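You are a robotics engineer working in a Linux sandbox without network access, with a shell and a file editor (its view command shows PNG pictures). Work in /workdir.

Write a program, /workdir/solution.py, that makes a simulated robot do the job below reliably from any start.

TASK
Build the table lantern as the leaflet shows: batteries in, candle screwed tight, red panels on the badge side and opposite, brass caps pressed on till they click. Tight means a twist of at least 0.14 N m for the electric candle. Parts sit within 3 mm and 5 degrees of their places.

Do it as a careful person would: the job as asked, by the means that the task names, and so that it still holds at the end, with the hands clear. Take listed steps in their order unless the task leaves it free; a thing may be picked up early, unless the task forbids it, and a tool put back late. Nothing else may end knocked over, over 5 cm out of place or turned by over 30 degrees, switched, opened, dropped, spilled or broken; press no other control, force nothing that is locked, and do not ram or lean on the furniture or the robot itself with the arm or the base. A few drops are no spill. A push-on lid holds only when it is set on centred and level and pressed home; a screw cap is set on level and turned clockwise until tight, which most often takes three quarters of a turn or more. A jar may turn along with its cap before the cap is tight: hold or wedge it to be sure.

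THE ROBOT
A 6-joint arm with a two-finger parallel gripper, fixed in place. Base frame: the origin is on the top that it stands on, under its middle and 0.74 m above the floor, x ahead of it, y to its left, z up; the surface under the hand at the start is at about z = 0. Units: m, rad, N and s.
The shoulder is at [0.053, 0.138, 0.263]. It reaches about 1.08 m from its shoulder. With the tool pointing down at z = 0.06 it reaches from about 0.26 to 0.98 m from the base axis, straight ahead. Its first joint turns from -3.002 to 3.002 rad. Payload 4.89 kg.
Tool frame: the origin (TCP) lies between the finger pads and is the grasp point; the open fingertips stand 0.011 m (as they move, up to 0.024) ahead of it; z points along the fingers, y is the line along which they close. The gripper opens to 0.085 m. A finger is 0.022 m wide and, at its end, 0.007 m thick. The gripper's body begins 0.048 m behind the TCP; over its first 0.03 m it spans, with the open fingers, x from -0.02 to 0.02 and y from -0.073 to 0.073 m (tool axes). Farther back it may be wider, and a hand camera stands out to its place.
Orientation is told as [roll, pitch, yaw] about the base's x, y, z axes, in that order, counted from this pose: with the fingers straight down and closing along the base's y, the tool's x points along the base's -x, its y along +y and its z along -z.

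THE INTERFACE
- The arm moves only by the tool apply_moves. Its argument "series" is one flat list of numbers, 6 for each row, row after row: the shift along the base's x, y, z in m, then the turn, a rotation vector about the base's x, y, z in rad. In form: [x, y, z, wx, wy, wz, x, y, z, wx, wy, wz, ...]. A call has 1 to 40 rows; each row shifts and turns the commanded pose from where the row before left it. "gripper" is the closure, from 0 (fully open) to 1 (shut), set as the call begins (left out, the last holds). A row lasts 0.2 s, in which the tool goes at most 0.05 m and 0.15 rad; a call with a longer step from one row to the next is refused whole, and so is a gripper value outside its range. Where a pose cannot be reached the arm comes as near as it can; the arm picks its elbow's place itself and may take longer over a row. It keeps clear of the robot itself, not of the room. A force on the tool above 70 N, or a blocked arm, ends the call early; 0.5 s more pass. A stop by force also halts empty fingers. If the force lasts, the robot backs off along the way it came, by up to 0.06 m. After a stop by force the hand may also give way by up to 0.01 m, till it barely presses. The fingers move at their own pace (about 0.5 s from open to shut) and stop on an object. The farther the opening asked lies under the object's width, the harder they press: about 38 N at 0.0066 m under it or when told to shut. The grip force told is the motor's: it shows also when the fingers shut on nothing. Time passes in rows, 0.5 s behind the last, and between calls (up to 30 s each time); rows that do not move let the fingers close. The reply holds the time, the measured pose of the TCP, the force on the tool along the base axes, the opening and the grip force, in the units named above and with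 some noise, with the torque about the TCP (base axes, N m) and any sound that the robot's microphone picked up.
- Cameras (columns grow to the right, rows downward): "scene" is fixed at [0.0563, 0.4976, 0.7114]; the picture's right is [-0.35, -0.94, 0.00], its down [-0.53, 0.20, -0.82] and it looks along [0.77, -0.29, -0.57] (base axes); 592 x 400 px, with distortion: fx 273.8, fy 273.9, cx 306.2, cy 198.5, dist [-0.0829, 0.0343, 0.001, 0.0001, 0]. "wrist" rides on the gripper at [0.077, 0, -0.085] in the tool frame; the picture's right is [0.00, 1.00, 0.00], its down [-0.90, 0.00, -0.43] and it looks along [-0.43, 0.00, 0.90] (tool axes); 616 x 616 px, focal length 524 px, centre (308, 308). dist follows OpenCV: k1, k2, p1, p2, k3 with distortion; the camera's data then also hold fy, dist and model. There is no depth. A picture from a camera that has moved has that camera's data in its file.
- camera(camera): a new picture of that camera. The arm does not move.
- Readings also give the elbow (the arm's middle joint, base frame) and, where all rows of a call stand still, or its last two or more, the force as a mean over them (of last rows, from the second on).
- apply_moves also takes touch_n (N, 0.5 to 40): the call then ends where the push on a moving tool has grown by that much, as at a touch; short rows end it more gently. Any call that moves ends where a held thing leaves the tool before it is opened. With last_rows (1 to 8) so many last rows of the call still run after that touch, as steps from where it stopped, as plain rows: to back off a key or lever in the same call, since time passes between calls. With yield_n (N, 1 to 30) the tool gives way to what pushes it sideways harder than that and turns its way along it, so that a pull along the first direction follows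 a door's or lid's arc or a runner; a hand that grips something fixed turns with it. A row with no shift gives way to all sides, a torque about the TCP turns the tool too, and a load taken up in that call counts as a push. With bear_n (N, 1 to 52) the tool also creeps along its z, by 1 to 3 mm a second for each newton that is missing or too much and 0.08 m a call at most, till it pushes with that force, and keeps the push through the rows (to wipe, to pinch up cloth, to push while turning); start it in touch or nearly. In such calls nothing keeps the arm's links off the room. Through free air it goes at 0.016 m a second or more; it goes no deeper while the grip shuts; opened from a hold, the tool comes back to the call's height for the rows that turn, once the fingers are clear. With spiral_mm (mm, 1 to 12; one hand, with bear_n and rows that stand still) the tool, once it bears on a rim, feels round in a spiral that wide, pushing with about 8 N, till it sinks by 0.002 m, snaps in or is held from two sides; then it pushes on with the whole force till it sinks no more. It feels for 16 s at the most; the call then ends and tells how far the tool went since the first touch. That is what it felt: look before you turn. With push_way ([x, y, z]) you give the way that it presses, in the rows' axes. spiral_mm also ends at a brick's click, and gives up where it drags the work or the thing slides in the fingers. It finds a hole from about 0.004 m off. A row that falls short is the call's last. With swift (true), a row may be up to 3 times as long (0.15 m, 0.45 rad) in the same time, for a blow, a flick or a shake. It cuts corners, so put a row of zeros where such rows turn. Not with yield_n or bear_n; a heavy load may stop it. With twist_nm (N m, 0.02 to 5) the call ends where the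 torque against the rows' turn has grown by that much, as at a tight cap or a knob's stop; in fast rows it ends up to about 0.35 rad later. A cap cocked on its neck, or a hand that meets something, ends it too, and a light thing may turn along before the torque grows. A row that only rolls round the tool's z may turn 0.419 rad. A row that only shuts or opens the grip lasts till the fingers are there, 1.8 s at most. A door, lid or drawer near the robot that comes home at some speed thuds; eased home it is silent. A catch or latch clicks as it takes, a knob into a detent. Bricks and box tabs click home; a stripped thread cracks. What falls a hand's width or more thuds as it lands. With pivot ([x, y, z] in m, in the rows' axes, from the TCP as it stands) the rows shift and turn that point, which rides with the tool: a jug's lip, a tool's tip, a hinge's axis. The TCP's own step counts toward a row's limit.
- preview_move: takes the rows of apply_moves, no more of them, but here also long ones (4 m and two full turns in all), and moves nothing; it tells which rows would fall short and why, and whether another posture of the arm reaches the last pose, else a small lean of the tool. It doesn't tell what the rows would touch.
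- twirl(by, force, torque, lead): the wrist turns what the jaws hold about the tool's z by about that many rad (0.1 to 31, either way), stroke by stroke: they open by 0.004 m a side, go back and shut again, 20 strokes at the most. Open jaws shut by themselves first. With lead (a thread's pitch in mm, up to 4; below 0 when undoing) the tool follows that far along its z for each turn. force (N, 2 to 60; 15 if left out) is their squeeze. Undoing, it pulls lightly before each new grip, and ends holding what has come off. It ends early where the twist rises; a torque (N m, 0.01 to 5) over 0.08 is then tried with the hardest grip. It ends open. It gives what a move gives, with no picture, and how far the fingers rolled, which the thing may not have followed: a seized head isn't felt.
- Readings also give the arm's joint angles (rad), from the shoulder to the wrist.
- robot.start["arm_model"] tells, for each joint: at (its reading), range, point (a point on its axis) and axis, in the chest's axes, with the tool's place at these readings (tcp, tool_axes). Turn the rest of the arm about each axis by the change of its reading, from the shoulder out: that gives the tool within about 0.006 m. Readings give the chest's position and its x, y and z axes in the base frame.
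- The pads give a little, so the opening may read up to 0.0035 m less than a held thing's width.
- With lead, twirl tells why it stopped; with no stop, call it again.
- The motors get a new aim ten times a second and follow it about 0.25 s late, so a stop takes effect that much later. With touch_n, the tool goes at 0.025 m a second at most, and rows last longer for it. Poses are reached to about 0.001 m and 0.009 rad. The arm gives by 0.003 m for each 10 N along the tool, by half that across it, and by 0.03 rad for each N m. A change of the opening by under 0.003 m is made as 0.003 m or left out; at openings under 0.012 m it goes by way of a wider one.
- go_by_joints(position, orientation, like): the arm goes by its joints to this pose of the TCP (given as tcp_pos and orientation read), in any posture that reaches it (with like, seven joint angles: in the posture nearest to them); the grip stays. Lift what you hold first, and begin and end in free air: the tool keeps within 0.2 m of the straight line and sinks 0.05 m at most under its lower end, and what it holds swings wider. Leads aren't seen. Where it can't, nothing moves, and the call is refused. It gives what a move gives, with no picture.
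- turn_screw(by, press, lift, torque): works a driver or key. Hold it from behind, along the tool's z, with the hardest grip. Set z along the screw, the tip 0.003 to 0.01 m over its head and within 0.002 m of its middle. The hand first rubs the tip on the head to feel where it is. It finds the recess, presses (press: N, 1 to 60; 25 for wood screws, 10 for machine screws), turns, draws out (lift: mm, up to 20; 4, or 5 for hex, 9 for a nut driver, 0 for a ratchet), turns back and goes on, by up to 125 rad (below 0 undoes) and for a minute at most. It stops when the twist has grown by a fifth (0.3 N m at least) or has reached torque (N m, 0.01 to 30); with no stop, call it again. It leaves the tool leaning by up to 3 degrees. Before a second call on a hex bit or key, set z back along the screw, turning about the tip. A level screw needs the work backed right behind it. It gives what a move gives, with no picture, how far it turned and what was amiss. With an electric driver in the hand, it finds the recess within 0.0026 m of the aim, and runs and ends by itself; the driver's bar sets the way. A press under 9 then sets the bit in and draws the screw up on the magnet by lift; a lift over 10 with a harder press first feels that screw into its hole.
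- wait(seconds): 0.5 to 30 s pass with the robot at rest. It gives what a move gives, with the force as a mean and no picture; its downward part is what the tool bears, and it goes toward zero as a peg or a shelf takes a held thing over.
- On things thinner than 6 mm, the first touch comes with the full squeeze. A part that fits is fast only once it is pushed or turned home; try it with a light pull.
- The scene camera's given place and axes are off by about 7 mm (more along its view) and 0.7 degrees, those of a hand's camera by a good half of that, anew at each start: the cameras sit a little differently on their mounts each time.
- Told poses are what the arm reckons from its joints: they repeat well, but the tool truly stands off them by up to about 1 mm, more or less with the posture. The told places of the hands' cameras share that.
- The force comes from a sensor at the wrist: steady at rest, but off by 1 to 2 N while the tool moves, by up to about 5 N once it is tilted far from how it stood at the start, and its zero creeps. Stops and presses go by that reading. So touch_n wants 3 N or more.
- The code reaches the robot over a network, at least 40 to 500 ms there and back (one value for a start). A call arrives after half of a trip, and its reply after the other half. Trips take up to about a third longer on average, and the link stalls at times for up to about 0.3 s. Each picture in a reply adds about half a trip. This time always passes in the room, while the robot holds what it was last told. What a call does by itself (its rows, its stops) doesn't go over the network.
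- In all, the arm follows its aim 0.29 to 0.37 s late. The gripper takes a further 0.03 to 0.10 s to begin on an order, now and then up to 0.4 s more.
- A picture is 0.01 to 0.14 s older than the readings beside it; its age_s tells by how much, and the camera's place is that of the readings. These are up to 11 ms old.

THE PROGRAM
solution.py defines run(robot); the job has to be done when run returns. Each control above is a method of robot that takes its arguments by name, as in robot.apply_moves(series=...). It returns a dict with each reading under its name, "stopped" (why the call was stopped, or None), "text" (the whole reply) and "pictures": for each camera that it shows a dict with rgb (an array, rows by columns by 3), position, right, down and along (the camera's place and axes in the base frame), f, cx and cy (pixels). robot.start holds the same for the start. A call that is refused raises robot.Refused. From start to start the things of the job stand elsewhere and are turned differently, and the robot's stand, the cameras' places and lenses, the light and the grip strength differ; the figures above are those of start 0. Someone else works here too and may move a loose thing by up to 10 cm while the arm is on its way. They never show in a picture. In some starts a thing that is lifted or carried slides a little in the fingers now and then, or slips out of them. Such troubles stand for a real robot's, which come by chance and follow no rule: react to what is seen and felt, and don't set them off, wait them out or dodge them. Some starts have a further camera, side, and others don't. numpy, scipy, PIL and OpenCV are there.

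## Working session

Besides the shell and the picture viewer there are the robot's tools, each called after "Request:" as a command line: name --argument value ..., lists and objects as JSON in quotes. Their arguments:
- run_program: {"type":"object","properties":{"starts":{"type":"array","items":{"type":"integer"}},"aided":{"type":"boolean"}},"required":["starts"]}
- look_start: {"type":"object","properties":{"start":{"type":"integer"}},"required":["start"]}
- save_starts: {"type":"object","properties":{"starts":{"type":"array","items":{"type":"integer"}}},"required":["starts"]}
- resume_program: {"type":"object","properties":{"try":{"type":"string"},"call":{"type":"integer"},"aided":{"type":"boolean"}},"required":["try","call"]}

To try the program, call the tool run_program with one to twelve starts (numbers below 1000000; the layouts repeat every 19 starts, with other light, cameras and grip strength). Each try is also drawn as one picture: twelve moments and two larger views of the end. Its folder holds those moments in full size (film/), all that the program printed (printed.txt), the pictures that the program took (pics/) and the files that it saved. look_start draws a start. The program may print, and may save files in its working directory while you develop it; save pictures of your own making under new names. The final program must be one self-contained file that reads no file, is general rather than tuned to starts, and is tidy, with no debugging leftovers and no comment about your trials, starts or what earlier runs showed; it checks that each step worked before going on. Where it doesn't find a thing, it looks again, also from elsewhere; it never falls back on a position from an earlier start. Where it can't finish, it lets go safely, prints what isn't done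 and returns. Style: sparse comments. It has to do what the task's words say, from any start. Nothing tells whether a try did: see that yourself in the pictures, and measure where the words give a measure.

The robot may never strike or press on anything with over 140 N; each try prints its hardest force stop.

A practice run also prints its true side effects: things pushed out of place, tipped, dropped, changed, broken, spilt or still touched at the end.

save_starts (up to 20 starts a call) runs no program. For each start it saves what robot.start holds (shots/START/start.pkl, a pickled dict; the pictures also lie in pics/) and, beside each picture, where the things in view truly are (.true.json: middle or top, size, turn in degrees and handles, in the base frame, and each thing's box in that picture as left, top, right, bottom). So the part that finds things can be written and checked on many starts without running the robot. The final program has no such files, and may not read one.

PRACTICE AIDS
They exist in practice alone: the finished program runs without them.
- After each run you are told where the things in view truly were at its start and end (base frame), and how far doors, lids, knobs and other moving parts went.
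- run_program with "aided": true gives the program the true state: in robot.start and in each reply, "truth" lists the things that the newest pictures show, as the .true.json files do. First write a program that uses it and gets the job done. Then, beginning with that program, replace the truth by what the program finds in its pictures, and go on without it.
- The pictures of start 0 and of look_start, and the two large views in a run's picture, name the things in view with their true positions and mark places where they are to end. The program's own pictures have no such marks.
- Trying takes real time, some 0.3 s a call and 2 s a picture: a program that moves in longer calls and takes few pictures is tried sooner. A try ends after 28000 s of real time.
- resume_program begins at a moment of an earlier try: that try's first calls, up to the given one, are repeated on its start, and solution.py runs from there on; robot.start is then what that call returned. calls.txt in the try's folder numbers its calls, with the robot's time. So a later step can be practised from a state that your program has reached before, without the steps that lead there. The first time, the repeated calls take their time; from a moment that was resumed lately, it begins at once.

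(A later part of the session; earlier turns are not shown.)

```bash
cd /workdir && cat src/g_grips.py
```

```text
# ---------------------------------------------------------------- choosing grips

ROUND, PLATES = ("battery", "candle", "cap"), ("panel", "strip")
WIDTHS = {"battery": 14, "candle": 48, "cap": 18, "post": 18, "panel": 5, "strip": 5, "frame": 14, "base": 39, "leaflet": 3}
STANDOFF, RETREAT = 0.065, 0.05


class Grip:
    """The tool's pose in a part's frame, with the fingertips so many mm past a point of the part.

    With a skew the fingers meet a plate at that angle, and it settles between them as it is lifted.
    """

    def __init__(self, point, frame, tilt, width, depth, cost, skew=0.0):
        self.least, self.width, self.cost = width * MM, (width + 2 * depth * abs(np.tan(skew))) * MM, cost
        self.skew = skew  # DEV
        self.tool, self.settled = (
            pose(np.array(point) * MM, rot(frame) @ rot(EX * a) @ rot(EY * tilt) @ DOWN) @ pose((depth * MM - fingertip(w)) * EZ)
            for a, w in ((skew, self.width), (0, self.least)))


def both_ways(*values):
    return [s * v for v in values for s in (1, -1)]


def low_depth(tilt, radius):
    """How far slanted fingertips can go past the axis of a lying part before they meet the table."""
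    return (radius - 1.3 - 11 * abs(np.cos(tilt))) / abs(np.sin(tilt))


def grips(thing):
    kind, width, none = thing.kind, WIDTHS[thing.kind], np.zeros(3)
    tilts, slants = [0] + both_ways(0.2, 0.4, 0.6, 0.85), both_ways(0.8, 1.0, 1.2, 1.4, PI / 2, 1.9, 2.3)
    quarters = np.arange(4)[:, None] * PI / 2 * EZ
    if kind == "battery" and thing.upright:
        found = [Grip(41 * EZ, none, t, width, 12 - 8 * abs(t), abs(t)) for t in tilts]
    elif kind == "battery":
        found = [Grip(40 * EZ, none, t, width, low_depth(t, 7), abs(t - 0.9) / 2) for t in slants[2:]]
    elif kind == "candle" and thing.upright:
        found = [Grip(52 * EZ, none, t, width, 16, abs(t)) for t in tilts]
    elif kind == "candle":
        found = [Grip(44 * EZ, none, t, width, depth, abs(t - 0.7) / 3 + (14 - depth) / 20)
                 for t in both_ways(0.6) + slants for depth in (14, 4)]
    elif kind == "cap" and thing.upright:
        found = [Grip((2 + 11 * abs(np.sin(t))) * EZ, none, t, width, 0, abs(t)) for t in tilts]
    elif kind == "cap":
        found = [Grip((5.5 + 4.5 * abs(t) if abs(t) < 1.6 else 6) * EZ, none, t, width, low_depth(t, 9),
                      abs(abs(t) - 1.25) + 0.4 * (t < 0)) for t in slants]
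    elif kind == "post":
        found = [Grip(150 * EZ, q, t, width, 19, abs(t)) for q in quarters for t in tilts if thing.upright]
    elif kind == "base":
        found = [Grip(45 * EZ, k * PI / 4 * EZ, t, width, 7 - 10 * abs(t), abs(t)) for k in range(8) for t in tilts[:5]]
    elif kind == "leaflet":
        found = [Grip((aside, 149, 264), rotvec(rot(-EX * PI / 6) @ rot(q)), t, width, 22, abs(t) + abs(aside) / 100)
                 for q in quarters[::2] for t in tilts[:5] for aside in [0] + both_ways(60, 120)]
    else:
        height, depth = {"panel": (102, 10), "strip": (30, 8), "frame": (45, 14)}[kind]
        found = [Grip((aside, 0, height), q, t, width, depth, abs(t) + abs(aside) / 40)
                 for q in quarters[::2] for t in tilts for aside in (0, -18, 18)]
    if kind in PLATES and thing.astray:
        size = np.ptp(thing.shape.bounds, axis=0) / MM
        found += edge_grips(size / 2 * EZ, np.eye(3), *size)
    return sorted(found, key=lambda grip: grip.cost)


def edge_grips(centre, axes, length, thickness, height):
    """Grips on the faces of a plate that lies in the x-z plane of these axes, from any of its edges."""
    found = []
    for k, half in itertools.product(range(4), (0, PI)):
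        frame = axes @ rot(EY * k * PI / 2) @ rot(EZ * half)
        along, out = (height, length) if k % 2 else (length, height)
        for aside in [0] + both_ways(20, 38) if along > 100 else [0]:
            edge, cost = centre + frame @ (aside, 0, out / 2), 1 + abs(aside) / 200
            found += [Grip(edge - 9 * frame[:, 2], rotvec(frame), t, thickness, 7, cost + abs(t) / 4)
                      for t in [0] + both_ways(0.4, 0.8, 1.05)]
            found += [Grip(edge - depth / np.cos(skew) * frame[:, 2], rotvec(frame), 0, thickness, depth,
                           cost + 2 * abs(skew) + 2 / depth, skew) for skew in both_ways(0.25, 0.5, 0.7) for depth in (7, 4)]
    return found


def rough_grips(thing):
    """Grips that won't do for seating a part but are good enough to put it down elsewhere."""
    kind, slants, found = thing.kind, both_ways(0.8, 1.0, 1.2, PI / 2, 1.9, 2.1, 2.3), []
    if kind == "cap" and not thing.upright:
        found = [Grip(9 * EZ, EX * yaw, t, 8.9 + 12.2 * abs(np.sin(yaw)) + 8.9 * np.cos(yaw), low_depth(t, 9), 2 + abs(np.cos(t)))
                 for yaw in [PI / 2] + both_ways(1.15, 0.75, 0.35) for t in slants]
    elif kind == "post" and thing.astray:
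        for z, roll, t in itertools.product((36, 60, 85, 110, 135, 158), np.arange(16) * PI / 8, slants):
            width = 18 * (abs(np.cos(roll)) + abs(np.sin(roll)))
            found.append(Grip(z * EZ, roll * EZ, t, width, low_depth(t, 9), width / 9 + abs(z - 105) / 100))
    elif kind == "strip" and thing.astray:
        for aside, roll, t in itertools.product([0] + both_ways(20, 42), [0] + both_ways(0.25, 0.5), slants):
            width, rise = 37 * np.cos(roll) + 5 * abs(np.sin(roll)), 18.5 * abs(np.sin(roll))
            found += [Grip((aside, 0, 18.5), EX * (a + roll), t + PI / 2, width, low_depth(t, max(rise + 1, 2.6)),
                           1.5 + abs(aside) / 100 + abs(np.cos(t)) + 3 * abs(roll)) for a in both_ways(PI / 2)]
    elif kind == "frame" and thing.astray:
        found = edge_grips(6 * EZ, rot(EX * PI / 2), 146, 12, 146)
        found += [Grip((aside, 60 * a, 6), q * EZ, t + PI / 2, 26, low_depth(t, 6), 1 + abs(np.cos(t)) / 2)
                  for aside in (0, -25, 25) for a in (-1, 1) for q in (0, PI) for t in slants]
    return sorted(found, key=lambda grip: grip.cost)


def likes(kind, T):
    """The poses in which a part looks and fits as in this one."""
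    if kind in ROUND and abs(T[2, 2]) < 0.5:
        across = unit(np.cross(T[:3, 2], EZ))
        T = pose(T[:3, 3], np.c_[np.cross(across, T[:3, 2]), across, T[:3, 2]])
        return [T @ turned(EZ, half + roll) for half in (0, PI) for roll in ((0, -0.3, 0.3) if kind == "candle" else (0,))]
    count = 24 if kind in ROUND else 1 if kind == "post" else 2
    return [T @ turned(EZ, 2 * PI * k / count) for k in range(count)]


def backed(T, distance):
    return shifted(T, -distance * T[:3, 2])


def awkwardness(space, T, *others):
    """Grows as the room between T and the other poses gets tight or the arm nears the ends of its reach."""
    gap = space.gap(T)
    for other in others:
        gap = min(gap, space.gap(T, other)) if gap > 0.0008 else gap
    if gap <= 0.0008:
        return np.inf
    q = joints_for(T)
    return 100 * max(0.006 - gap, 0) + np.maximum(0.25 - np.minimum(q - JOINT_LOW, JOINT_HIGH - q), 0).sum()


class Move:
    """A way to take a part: the grip, the part's pose as gripped, the opening to come with and any place to put it down."""

    def __init__(self, cost, grip, start, opening):
        self.cost, self.grip, self.start, self.opening = cost, grip, start, opening
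        self.tool, self.end = start @ grip.tool, None


class Stroke:
    """A way to move a part with the fingertips: touch it along a direction, bear on it and follow these poses."""

    def __init__(self, opening, direction, poses):
        self.opening, self.direction, self.poses, self.tool = opening, direction, poses, poses[0]
        self.approach = [shifted(self.tool, up * EZ - 0.02 * direction) for up in (0.04, 0)]


class Planner:
    """Chooses how to take a part so that it can also be put where it has to go."""

    def __init__(self, part, others, table, tried=()):
        self.part, self.others, self.table, self.floor, self.tried = part, others, table, table.z, tried
        self.grips, self.rough = grips(part), rough_grips(part)
        self.taking_here = functools.cache(functools.partial(self.taking, part.pose))

    def around(self):
        return np.concatenate([carry(t.pose, t.shape.cloud) for t in self.others])

    def room(self, T):
        """The gap between the part at T and the other things."""
        return self.part.shape.distance(carry(inverse(T), self.around)).min()

    def wariness(self, tool):
        """A cost on tool poses that were tried in vain more than once."""
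        return max(sum(near(tool, T, 0.01, 0.3) for T in self.tried) - 1, 0)

    def taking(self, T, grip):
        """The move that takes the part at T with this grip, or None."""
        kind, best = self.part.kind, Move(np.inf, grip, T, OPEN)
        if kind not in ROUND and (T @ grip.tool)[2, 2] > min((T @ grip.settled)[2, 2] + 1e-6, -0.2):
            return None
        for spare in (0.016, 0.009):
            space = Space(self.others + [Thing(kind, T)], self.floor, grip.width + spare)
            for P in likes(kind, T) if kind in ROUND else [T]:
                tool = P @ grip.tool
                cost = grip.cost + awkwardness(space, tool, backed(tool, STANDOFF)) + abs(tool[2, 1]) + self.wariness(tool)
                if cost < best.cost and joints_for(shifted(tool, 0.032 * Thing(kind, P).way_up)) is not None:
                    best = Move(cost, grip, P, space.width)
                if best.cost < grip.cost + 0.06:
                    return best
        return best if best.cost < np.inf else None

    def can_take(self, more_grips=()):
        return any(self.taking_here(grip) for grip in [*self.grips, *more_grips])

    def putting(self, goals, rise, grip_tool, width, slack=0.0):
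        """The cost of lowering the part by so much onto the best goal, that goal's index and the part's pose."""
        space, best = Space(self.others, self.floor, width + 0.008, slack=slack), (np.inf, None, None)
        for k, goal in enumerate(goals):
            for P in likes(self.part.kind, goal):
                tool = P @ grip_tool
                cost = awkwardness(space, tool, shifted(tool, rise * EZ), backed(tool, RETREAT)) + self.wariness(tool)
                if cost < best[0]:
                    best = (cost, k, P)
                if cost < 0.01:
                    return best
        return best

    def move(self, T, goals, rise, known=None, more_grips=()):
        """The best move from T to any of the goals, or None."""
        best, least, known = None, np.inf, {} if known is None else known
        taking = self.taking_here if T is self.part.pose else functools.partial(self.taking, T)
        for grip in [*self.grips, *more_grips]:
            move = taking(grip) if grip.cost + known.get(grip, 0) < least else None
            if move and move.cost < least:
                if grip not in known:
                    known[grip] = self.putting(goals, rise, grip.settled, grip.width)[0]
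                if move.cost + known[grip] < least:
                    least = move.cost + known[grip]
                    best = Move(least, grip, move.start, move.opening)
        return best

    def clearance(self, points):
        return np.min([t.shape.distance(carry(inverse(t.pose), points)) for t in self.others], axis=0)

    def roominess(self, spots):
        low, high = (self.clearance(spots + height * EZ) for height in (0.01, 0.2))
        return 2 * np.minimum(low, 0.07) + np.minimum(high, 0.18) - 0.3 * np.abs(np.hypot(*spots[:, :2].T) - 0.68)

    def free_spots(self):
        """Roomy spots on the table, the best first."""
        spots, chosen = self.table.spots(0.08), []
        spots = spots[self.clearance(spots + 0.01 * EZ) > self.part.shape.radius + 0.012]
        for spot in spots[np.argsort(-self.roominess(spots))]:
            if all(np.linalg.norm(spot - other) > 0.09 for other in chosen):
                chosen.append(spot)
        return chosen[:5]

    def walls(self, kinds=RACKS):
        """Frames at the foot of the racks' sides, with y pointing outward, the nearest first."""
        found = []
        for rack, k in itertools.product((t for t in self.others if t.kind in kinds), range(4)):
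            along, out = np.roll(rack.shape.bounds[1][:2], k)
            found += [rack.pose @ turned(EZ, k * PI / 2) @ pose((aside, out, 0)) for aside in {0, *both_ways(max(along - 0.03, 0))}]
        return sorted(found, key=lambda wall: np.linalg.norm(carry(wall, 0.06 * EY) - self.part.centre))

    def stands(self, rest):
        """For each free place, the part's poses if it rested there in this way. Panels need a rack's slot."""
        part = self.part
        centred = shifted(rest, -carry(rest, np.mean(part.shape.bounds, axis=0)) * (1, 1, 0))
        loose = Planner(part, [t for t in self.others if t.kind not in RACKS], self.table)
        slots = [t.pose for rack in self.others if rack.kind in RACKS for t in rack_load(rack.kind, rack.pose) if t.kind in PLATES]
        return ([[T] for T in slots if part.kind in PLATES and loose.room(T) > 0.015]
                + [[level(*spot, yaw) @ centred for yaw in np.arange(12) * PI / 6] for spot in self.free_spots() if part.kind != "panel"])

    def resting_places(self):
        return [T for rest in RESTS[self.part.kind] for poses in self.stands(rest) for T in poses]

    def move_aside(self, T):
        """The best move to this place, or None, also if the part was put there twice in vain."""
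        if sum(near(T, P, 0.005, 4) for P in self.tried) > 1:
            return None
        move = self.move(self.part.pose, [T], 0.03, more_grips=self.rough)
        if move:
            move.end = T
        return move

    def detour(self, goals, rise, coming=()):
        """A move to a place from which the part can go to a goal once the coming things stand, or None.

        A fallen flat-sided part may have to be turned upright in several stages.
        """
        part = self.part
        if not (part.kind in ROUND or part.astray) or not self.can_take(self.rough):
            return None
        rests = RESTS[part.kind]
        if part.kind in ROUND:
            rests = [min(rests, key=lambda T: abs(T[2, 2] - part.pose[2, 2]))]
        for stage, (_, alike) in enumerate(itertools.groupby(rests, lambda T: round(T[2, 2]))):
            resting, alike, known, places = copy.copy(part), list(alike), {}, []
            resting.pose = alike[0]
            later = Planner(resting, [*self.others, *coming], self.table)
            for poses in [poses for rest in alike for poses in later.stands(rest)]:
                onward = [later.move(T, goals, rise, known, later.rough if stage else ()) for T in poses]
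                for second in sorted(filter(None, onward), key=lambda move: move.cost):
                    first = self.move_aside(second.start)
                    if first:
                        return first
                    places.append(second.start)
            goals, rise = (goals if stage else []) + places[:24], 0.03
        return None

    def shelving(self, goals, rise):
        """A move that leaves a plate flat on the post rack with its top edge jutting out, or None.

        A panel, held by its faces, is leant on the rack and tips onto it.
        """
        part, known, size = self.part, {}, np.ptp(self.part.shape.bounds, axis=0)
        if part.kind not in PLATES or not part.astray or not self.can_take(self.rough):
            return None
        for k, wall in itertools.product((2, 1, 3), self.walls(["post rack"])):
            centred = turned(EY, k * PI / 2) @ pose(-size / 2 * EZ)
            flat = wall @ pose((0, -0.006, 0.0285), rot(EX * PI / 2)) @ centred
            leaning = wall @ pose((0, 0.01, 0.001), rot(EX * 0.25)) @ pose(size[0 if k % 2 else 2] / 2 * EZ) @ centred
            end = flat if part.kind == "strip" else leaning
            move = min(self.room(flat), self.room(end)) > -0.001 and self.move_aside(end)
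            if move and self.move(flat, goals, rise, known):
                return move
        return None

    def as_it_lies(self, spots):
        """The part's poses on these spots if it were laid down without being righted."""
        part = self.part
        lying = shifted(part.pose, -np.r_[part.centre[:2], carry(part.pose, part.shape.cloud)[:, 2].min()])
        return [level(*spot, yaw) @ lying for spot in spots for yaw in np.arange(12) * PI / 6]

    def removal(self):
        """A move that lays a fallen part in a roomier place, or None."""
        if not self.part.astray or not self.can_take(self.rough):
            return None
        here = self.roominess(np.r_[self.part.centre[:2], self.floor][None])
        spots = [spot for spot in self.free_spots() if self.roominess(spot[None]) > here + 0.02]
        return next(filter(None, map(self.move_aside, self.as_it_lies(spots))), None)

    def handier(self, goals, rise):
        return self.detour(goals, rise) or self.shelving(goals, rise) or self.removal()

    def first_move(self, goals, rise):
        return self.move(self.part.pose, goals, rise) or self.handier(goals, rise)

    def best_stroke(self, strokes):
        space = Space(self.others, self.floor, strokes[0].opening)
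        free = (s for s in sorted(strokes, key=lambda s: self.wariness(s.tool))
                if space.gap(s.tool) > 0.003 and space.gap(s.poses[-1]) > 0.003)
        return next((s for s in free if space.gap(*s.approach, *s.poses, shifted(s.poses[-1], 0.04 * EZ)) > 0.003), None)

    def rake(self, spot, turn=0.0, wanted=lambda spot, turn: True):
        """The stroke that drags the part by its top to this spot and turns it by so much, if it is wanted there."""
        part = self.part
        start = level(*part.centre, heading(part.pose[:3, 0]))
        end = level(*spot[:2], part.centre[2], heading(part.pose[:3, 0]) + turn)
        need = min(self.room(part.pose) - 0.002, 0.003)
        if any(self.room(T @ inverse(start) @ part.pose) < need for T in straight(start, end, 0.012)) or not wanted(spot, turn):
            return None
        all_round = np.arange(12) * PI / 6
        spread = {"panel": all_round, "strip": both_ways(PI / 2)}.get(part.kind, ())
        for opening, yaws in ((0.05, spread), (0.0, all_round if abs(turn) < 0.25 else ())):
            hands = [pose(np.ptp(part.shape.bounds, axis=0).min() / 2 * EZ, rot(EZ * yaw) @ rot(EY * tilt) @ DOWN)
                     @ pose((-0.011 * np.sign(tilt), 0, -fingertip(opening))) for tilt in [0] + both_ways(0.3, 0.6) for yaw in yaws]
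            stroke = hands and self.best_stroke([Stroke(opening, -EZ, [start @ hand, end @ hand]) for hand in hands])
            if stroke:
                return stroke
        return None

    def swing_up(self, wall, length):
        """The stroke that pushes a flat panel against a wall and swings it up until it leans there, or None."""
        tips = [carry(wall, rot(EX * a) @ (0, length, 0.0014) + (0.005 * np.sin(a) + 0.011) * EY)
                for a in np.linspace(0, PI / 2 + 0.1, 15)]
        hands = [pose(fingertip(0) * EZ, wall[:3, :3] @ rot(EZ * yaw) @ DOWN) for yaw in both_ways(PI / 2)]
        return self.best_stroke([Stroke(0.0, -wall[:3, 1], [shifted(hand, tip) for tip in tips]) for hand in hands])

    def walling(self):
        """The stroke that brings a flat panel to the foot of a wall, or stands it up once it is there, or None."""
        part = self.part
        for wall in self.walls():
            turn, spot = heading(wall[:3, 0]) - heading(part.pose[:3, 0]), carry(wall, 0.062 * EY)
            swing = self.swing_up(wall, (0.112 if abs(wrap(turn, PI)) < PI / 4 else 0.107) - 0.004)
            there = np.linalg.norm(spot - part.centre) < 0.011 and abs(wrap(turn, PI / 2)) < 0.25
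            stroke = swing and (swing if there else self.rake(spot, wrap(turn, PI / 2)))
            if stroke and self.table.inset(spot) > 0.04:
                return stroke
        return None

    def handy(self, spot, turn):
        """Whether a strip could be taken if it lay flat on this spot, turned by so much."""
        axes = rot(EZ * (heading(self.part.pose[:3, 0]) + turn))
        tools = [backed(pose(spot + 0.007 * EZ, axes @ rot(EZ * half) @ rot(EY * tilt) @ DOWN), fingertip(0.04))
                 for tilt in [0] + both_ways(0.37) for half in (0, PI)]
        return any(Space(self.others, self.floor, 0.053).gap(T, backed(T, STANDOFF)) > 0.006 for T in tools)

    def stroke(self):
        """A stroke that brings a fallen part nearer to being taken, or None."""
        part = self.part
        flat = abs(part.pose[2, 1]) > 0.99 and part.centre[2] < self.floor + 0.008
        here = np.r_[part.centre[:2], self.floor]
        spots = np.r_[[here], self.table.spots(min(self.table.inset(here), 0.08))]
        merit = self.roominess(spots) - 0.2 * np.linalg.norm(spots - here, axis=1)
        strokes = (self.rake(spots[k]) for k in np.argsort(-merit) if merit[k] > merit[0] + 0.01)
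        if part.kind == "panel" and flat:
            strokes = itertools.chain([self.walling()], strokes)
        elif part.kind == "strip" and not (flat and self.handy(here, 0)):
            ends = itertools.product(spots[np.argsort(-merit)[:300]], [0] + both_ways(0.4, 0.8, 1.2) * bool(flat))
            strokes = itertools.chain((self.rake(*end, self.handy) for end in ends), strokes)
        return next(filter(None, strokes), None)

    def slide(self, T, only=None):
        """The best move that slides the part over the table to this pose, or None."""
        best, least = None, np.inf
        for grip in only or self.grips:
            space, ends = Space(self.others, self.floor, grip.width + 0.024), (self.part.pose @ grip.tool, T @ grip.tool)
            stations = [backed(ends[0], STANDOFF), *ends, backed(ends[1], STANDOFF)]
            if grip.cost < least and space.gap(*stations) > 0.004:
                cost = grip.cost + self.wariness(ends[0]) + 3 * max(-0.3 - joints_for(stations[0])[1], 0)
                if cost < least and all(self.clear_of_part(P, grip, space.width) for P in (self.part.pose, T)):
                    best, least = Move(cost, grip, self.part.pose, space.width), cost
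        return best

    def slides(self, steps, suits):
        """The suitable poses, the nearest first, that the part can slide to by these shifts and turns in its own frame."""
        part = self.part
        inset, need = min(self.table.inset(part.centre) - 0.01, 0.09), min(self.room(part.pose) - 0.001, 0.008)
        for x, y, yaw in sorted(steps, key=lambda s: np.linalg.norm(np.multiply(s, (1, 1, 0.5 * part.shape.radius)))):
            T = part.pose @ level(x, y, 0, yaw)
            if (self.table.inset(Thing(part.kind, T).centre) > inset and self.room(T) > need and suits(T)
                    and all(self.room(S) > need for S in straight(part.pose, T, 0.012))):
                yield T

    def clear_of_part(self, T, grip, opening):
        """Whether the arm can come to this grip on the part at T without meeting the part itself."""
        part, standoff = Thing(self.part.kind, T), backed(T @ grip.tool, STANDOFF)
        return (Space([part], self.floor, opening).gap(standoff, T @ grip.tool) > -0.008
                and shoulder_gap(part, joints_for(standoff)[0]) > 0.005)

    def leaflet_aside(self, leaflet, solve):
        """The nearest place for the leaflet at which solve(planner) finds a way to the part, or None."""
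        part, rest = self.part, [t for t in self.others if t is not leaflet]
        without, mover = Planner(part, rest, self.table), Planner(leaflet, rest + [part], self.table)
        mover.grips = [grip for grip in mover.grips if mover.slide(leaflet.pose, [grip])]
        moves = [solve(without)]
        if not moves[0]:
            return None
        moves += itertools.islice(filter(None, map(without.taking_here, without.grips + without.rough)), 12)
        bodies = np.array([body_balls(joints_for(move.tool), moves[0].opening, NO_LOAD) for move in moves])

        def makes_way(T):
            gaps = leaflet.shape.distance(carry(inverse(T), bodies[..., :3].reshape(-1, 3))) - bodies[..., 3].ravel()
            return gaps.reshape(len(moves), -1).min(1).max() > 0.015

        steps = itertools.product(np.arange(-15, 16) * 0.03, np.arange(-12, 7) * 0.02, np.arange(-4, 5) * 0.12)
        for T in itertools.islice(mover.slides(steps, makes_way), 60):
            if mover.slide(T) and solve(Planner(part, rest + [Thing("leaflet", T)], self.table)):
                return T
        return None
```

```bash
cd /workdir && cat src/k_job.py src/h_seats.py src/f_worker.py && cat build.py full.py
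```

```text
# ---------------------------------------------------------------- the job

class Builder(Handler):
    def __init__(self, robot):
        super().__init__(robot)
        self.chores = [self.take_stock, self.place_base, self.clear_caps]
        self.leaflet_due, self.unsettled = {}, False

    def seats_for(self, part):
        """The empty seats that suit a part, the farthest first."""
        return sorted((seat for seat in self.free_seats(part.kind) if seat.red == part.red),
                      key=lambda seat: -np.hypot(*(self.base.pose @ seat.pose)[:2, 3]))

    def goals(self, part):
        return [self.base.pose @ seat.pose for seat in self.seats_for(part)], CLEAR[part.kind] + HEADROOM

    def take_stock(self):
        views = self.look_round()
        for leaflet in self.scene.all("leaflet"):
            if shoulder_gap(leaflet) < 0.011:
                self.nudge(leaflet)
                views = self.look_round()
        self.find_parts(views)

    def nudge(self, leaflet):
        """Draws the leaflet just out of the circle that the arm's shoulder sweeps."""
        steps = itertools.product(np.arange(-10, 11) * 0.01, np.arange(-3, 4) * 0.006, np.arange(-3, 4) * 0.04)
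        planner = self.planner(leaflet)
        for T in planner.slides(steps, lambda P: shoulder_gap(Thing("leaflet", P)) > 0.02):
            if planner.slide(T):
                if not near(T, leaflet.pose, 0.015, 0.1):
                    self.leaflet_due.setdefault(None, leaflet.pose)
                return self.slide(leaflet, T)

    def place_base(self):
        T = roomy_place(self.base, self.scene.but(self.base), self.scene.table)
        if max(apart(T, self.base.pose)) > 0.005:
            self.slide(self.base, T)
            self.base_moved = True

    def clear_caps(self):
        """Moves away caps that the finished lantern would shut in."""
        walls = lantern(self.base.pose, "post", "panel", "strip", "frame")
        staying = [t for t in self.scene.things if t.kind not in NEEDED] + walls
        for cap in self.scene.all("cap"):
            if not Planner(cap, staying, self.scene.table).can_take():
                move = self.planner(cap).detour(*self.goals(cap), walls)
                if move:
                    self.take(cap, move)
                    self.set_down(move.end)

    def pick(self, parts):
        """Takes one of these parts for its seat, or else puts one in a handier place. Returns whether it did."""
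        for part in parts:
            move = self.planner(part).move(part.pose, *self.goals(part))
            if move:
                self.take(part, move)
                return True
        for part in parts:
            move = self.planner(part).handier(*self.goals(part))
            if move:
                self.take(part, move)
                self.set_down(move.end)
                return True
        return False

    def fetch(self, kind):
        """Takes a part of this kind, or else brings one nearer to being taken. Fallen parts come first."""
        parts = sorted((t for t in self.scene.all(kind) if not t.seat), key=lambda t: -np.hypot(*t.pose[:2, 3]))
        fallen = [part for part in parts if part.astray]
        if self.pick(fallen) or self.pick([part for part in parts if not part.astray]):
            return
        if self.make_way(parts, lambda planner: planner.first_move(*self.goals(planner.part))):
            return
        for part in fallen:
            stroke = self.planner(part).stroke()
            if stroke:
                self.shove(part, stroke)
                return
        if not self.make_way(fallen, Planner.stroke):
            for part in parts:
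                part.astray = kind not in ROUND
            raise Trouble(f"no {kind} can be reached")

    def make_way(self, parts, solve):
        """Draws the leaflet aside if that opens a way to one of the parts. Returns whether it did."""
        for part, leaflet in itertools.product(parts, self.scene.all("leaflet")):
            T = self.planner(part).leaflet_aside(leaflet, solve)
            if T is not None:
                self.leaflet_due.setdefault(None if part.kind in ("frame", "cap") else "frame", leaflet.pose)
                self.slide(leaflet, T)
                return True
        return False

    def return_leaflet(self, stage):
        """Puts the leaflet where it is due once this kind of part is next, or at the end for None."""
        self.slide(self.scene.all("leaflet")[0], self.leaflet_due[stage])
        del self.leaflet_due[stage]

    def secure(self, part):
        """Screws or presses a seated part home."""
        if part.kind == "candle":
            self.screw(part)
        else:
            self.press(part)
        part.secured = True

    def step(self):
        """Does the next thing that the job needs. Returns False once nothing is left."""
        loose = [t for t in self.seated if not t.secured]
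        kind = next((seat.kind for seat in self.free_seats()), None)
        if self.base_moved and self.take_stock not in self.chores:
            self.find_lantern()
        elif self.held and self.held.kind == kind:
            self.insert(self.seats_for(self.held))
        elif self.held:
            self.set_down()
        elif self.last_seen:
            self.restock(next(iter(self.last_seen)))
        elif self.chores:
            self.chores[0]()
            self.chores.pop(0)
        elif loose:
            self.secure(loose[0])
        elif kind in self.leaflet_due:
            self.return_leaflet(kind)
        elif kind is None:
            return False
        elif len(self.scene.all(kind)) < NEEDED[kind]:
            self.restock(kind)
        else:
            self.fetch(kind)
        return True

    def attempt(self, action, *arguments):
        """The action's result, or True after printing why it failed."""
        try:
            return action(*arguments)
        except (Trouble, self.arm.robot.Refused) as trouble:
            print("setback:", trouble)
            log('SETBACK', trouble)  # DEV
            self.unsettled = True
            return True

    def recover(self):
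        """Takes stock after a setback. Where the arm has touched something, the leaflet's place is in doubt."""
        self.attempt(self.check_grip)
        self.attempt(self.get_clear)
        if self.arm.leant:
            self.attempt(self.withdraw)
            self.last_seen["leaflet"] = None
        self.unsettled = self.arm.leant = False

    def build(self):
        done = fruitless = 0
        while fruitless < PATIENCE and self.attempt(self.step):
            fruitless += 3 if self.unsettled else 1
            if self.unsettled or self.arm.leant:
                self.recover()
            if sum(t.secured for t in self.seated) > done:
                done, fruitless, self.tried = done + 1, 0, []
            save(self)  # DEV

    def finish(self):
        if self.held:
            self.attempt(self.set_down)
        for stage in ("frame", None):
            if stage in self.leaflet_due and not self.held:
                self.attempt(self.return_leaflet, stage)
        self.attempt(self.withdraw)
        home = [t.seat for t in self.seated if t.secured]
        missing = collections.Counter(seat.kind for seat in SEATS if seat not in home)
        undone = [f"{count} x {kind} not fitted" for kind, count in missing.items()]
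        undone += ["leaflet not put back"] * bool(self.leaflet_due)
        print("not done: " + ", ".join(undone) if undone else "the lantern is built")


def run(robot):
    builder = Builder(robot)
    builder.build()
    builder.finish()


# ---------------------------------------------------------------- the lantern

class Seat:
    """A part's place in the base's frame."""

    def __init__(self, kind, place, red=False):
        self.kind, self.pose, self.red = kind, place, red


def side(k, z):
    """The middle of a side of the lantern; side 0 has the badge."""
    return turned(EZ, k * PI / 2) @ pose((0, -0.058, z))


# in the leaflet's order
SEATS = ([Seat("battery", pose((0.00835 * a, 0, 0.035))) for a in (-1, 1)]
         + [Seat("candle", pose(0.042 * EZ))]
         + [Seat("post", level(0.058 * a, 0.058 * b, 0.014, k * PI / 2)) for k, (a, b) in enumerate(CORNERS)]
         + [Seat("panel", side(k, 0.035), red=k % 2 == 0) for k in range(4)]
         + [Seat("strip", side(k, 0.147)) for k in range(4)]
         + [Seat("frame", pose(0.185 * EZ))]
         + [Seat("cap", pose((0.058 * a, 0.058 * b, 0.1975))) for a, b in CORNERS])
NEEDED = collections.Counter(seat.kind for seat in SEATS)
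# how far over its seat a part meets the rim, is surely past the rim, and is clear of the lantern
ENTRY = {"battery": 0.020, "candle": 0.013, "post": 0.021, "panel": 0.150, "strip": 0.038, "frame": 0.023, "cap": 0.0105}
INSIDE = {"battery": 0.0175, "candle": 0.009, "post": 0.013, "panel": 0.142, "strip": 0.030, "frame": 0.015, "cap": 0.0065}
CLEAR = {**ENTRY, "candle": 0.044, "panel": 0.173, "strip": 0.061}
HEADROOM = 0.025
THREAD_PITCH, TIGHT = 0.0032, 0.2
PATIENCE = 50


def lantern(T, *kinds):
    return [Thing(seat.kind, T @ seat.pose) for seat in SEATS if seat.kind in kinds]


def roomy_place(base, others, table):
    """The nearest pose of the base at which the arm reaches all round the lantern and no part is shut in."""
    def suits(T):
        for part in others:
            if part.kind in ("battery", "candle", "panel", "strip") and np.linalg.norm(part.centre - T[:3, 3]) < 0.25:
                walls = [Thing("base", T)] if part.kind in ROUND else lantern(T, "post", "panel")
                if not Planner(part, walls, table).can_take():
                    return False
        for panel in lantern(T, "panel"):
            planner = Planner(panel, [], table)
            if all(planner.putting([panel.pose], 0.2, grip.tool, grip.width)[0] == np.inf for grip in planner.grips[:10]):
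                return False
        return True

    marks = np.arange(-5, 6) * 0.015
    return next(Planner(base, others, table).slides(itertools.product(marks, marks, np.arange(-2, 3) * 0.2), suits), base.pose)


# ---------------------------------------------------------------- moving and looking

CAMERA, GAZE = np.array([0.077, 0.0, -0.085]), unit(np.array([-0.43, 0.0, 0.9]))
# stages of survey poses: distance from the arm's axis, pitch of the tool, bearings in degrees
SURVEY = (((0.40, 0.44, (17, 50)), (0.60, 0.12, (45, 27, 9))),
          ((0.60, 0.12, (-9, -27)),),
          ((0.60, 0.12, (-45,)), (0.40, 0.44, (-50, -17))))


def bearing(point):
    return heading(point - SHOULDER)


class Worker:
    """The arm with its camera and what is known of the things around it."""

    def __init__(self, robot):
        self.arm, self.lens, self.scene = Arm(robot), Lens(), Scene((), Table())
        self.held, self.hold = None, None

    def space(self, *ignored):
        load = carry(self.hold, self.held.shape.cloud) if self.held else NO_LOAD
        return Space(self.scene.but(self.held, *ignored), self.scene.z, self.arm.width, load)

    def go(self, T):
        space = self.space()
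        route = space.route(self.arm.aim, T) or space.winding_route(self.arm.aim, T)
        if route is None:
            raise Blocked("no free way for the arm")
        legs = [joint_line(a, b) for a, b in zip(route, route[1:])]
        self.arm.fly([P for leg in legs for P in leg + leg[-1:]][:-1])

    def withdraw(self):
        spot = self.arm.aim[:3, 3]
        for T in (self.arm.aim, pose(spot, rot(EZ * bearing(spot)) @ DOWN)):
            if raised(T, 0.42, True) is not None:
                return self.go(tool_at(raised(T, 0.42, True)))
        raise Blocked("no free way up")

    def open_to(self, width):
        """Sets the opening of the empty fingers, first rising clear of anything that they would meet."""
        if Space(self.scene.things, self.scene.z, width).gap(self.arm.aim) < 0.004:
            self.withdraw()
        self.arm.grip(width)

    def snap(self):
        picture = self.arm.robot.camera(camera="wrist")["pictures"]["wrist"]
        if self.held:
            self.held.pose = self.arm.tool @ self.hold
        return View(picture, self.lens, self.arm.tool, self.arm.width, [copy.copy(self.held)] if self.held else [])

    def look(self, points, distance, earlier=(), ignored=(), slant=0.0):
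        """A view of the points from a free place, and from another side than the earlier views."""
        target, space, here = points.mean(0), self.space(), joints_for(self.arm.aim)
        others, options = self.scene.but(self.held, *ignored), []
        for far, lean, yaw in itertools.product((1, 1.3, 1.7), (0, 0.3, 0.6), np.arange(12) * PI / 6):
            axes = rot(EZ * bearing(target)) @ rot(-EY * lean) @ rot(EZ * yaw) @ rot(-EY * slant) @ DOWN
            eye = target - far * distance * axes @ GAZE
            T = pose(eye - axes @ CAMERA, axes)
            q = joints_for(T)
            if q is not None:
                alike = max((unit(target - v.pose[:3, 3]) @ axes @ GAZE for v in earlier), default=0)
                travel = 0 if here is None else np.abs(q - here).max()
                hidden = covered(eye, points, others).mean()
                options.append((far + lean + 0.1 * travel + 4 * hidden + 8 * max(alike - 0.8, 0), T))
        for _, T in sorted(options, key=lambda o: o[0]):
            if space.gap(T) > 0.015 and space.route(self.arm.aim, T):
                self.go(T)
                return self.snap()
        raise Blocked("no place to look from")

    def survey(self, arcs, offset):
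        """Views of the work area from above, from those poses that are free."""
        views = []
        for radius, pitch, bearings in arcs:
            for angle in np.radians(bearings) + offset:
                spot = SHOULDER[:2] + radius * np.array([np.cos(angle), np.sin(angle)])
                T = pose((*spot, 0.42), rot(EZ * angle) @ rot(EY * pitch) @ DOWN)
                if self.space().gap(T) > 0.005 and self.space().route(self.arm.aim, T):
                    self.go(T)
                    views.append(self.snap())
        return views
"""build.py [final | script.py [run_dir call]]"""
import glob,sys,pickle,re
s=''.join(open(f).read() for f in sorted(glob.glob('/workdir/src/[a-y]_*.py')))
a=sys.argv[1:]
if not a or a[0]=='final':
    s=''.join(l for l in s.splitlines(True) if not l.rstrip().endswith('# DEV'))
else:
    s+='\n\n'+open('/workdir/harness.py').read()
    if len(a)>1:
        d=glob.glob(f'/workdir/runs/{a[1]}*')[0]; n=int(a[2])
        f=glob.glob(f'{d}/st{n:03d}.pkl'); st=pickle.load(open(f[0],'rb')) if f else pickle.load(open(f'{d}/v{n:03d}.pkl','rb'))['state']
        s+=f'\nSTATE={st!r}\nCALLS[0]={n}\n'
    else: s+='\nSTATE=None\n'
    s+=open(a[0]).read()
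open('/workdir/solution.py','w').write(s)
def run(robot):
    w = Builder(Counted(robot))
    if STATE: restore(w, STATE)
    att = w.attempt; n = [0]
    def attempt(a, *k):
        r = att(a, *k); n[0] += w.unsettled and a == w.step
        if n[0] > 6: raise SystemError('dev stop')
        return r
    w.attempt = attempt
    try:
        w.build(); w.finish()
    except SystemError: pass
    except Exception:
        log(traceback.format_exc()); raise
    log('END', w.arm.reading['time_s'], time.process_time())
```

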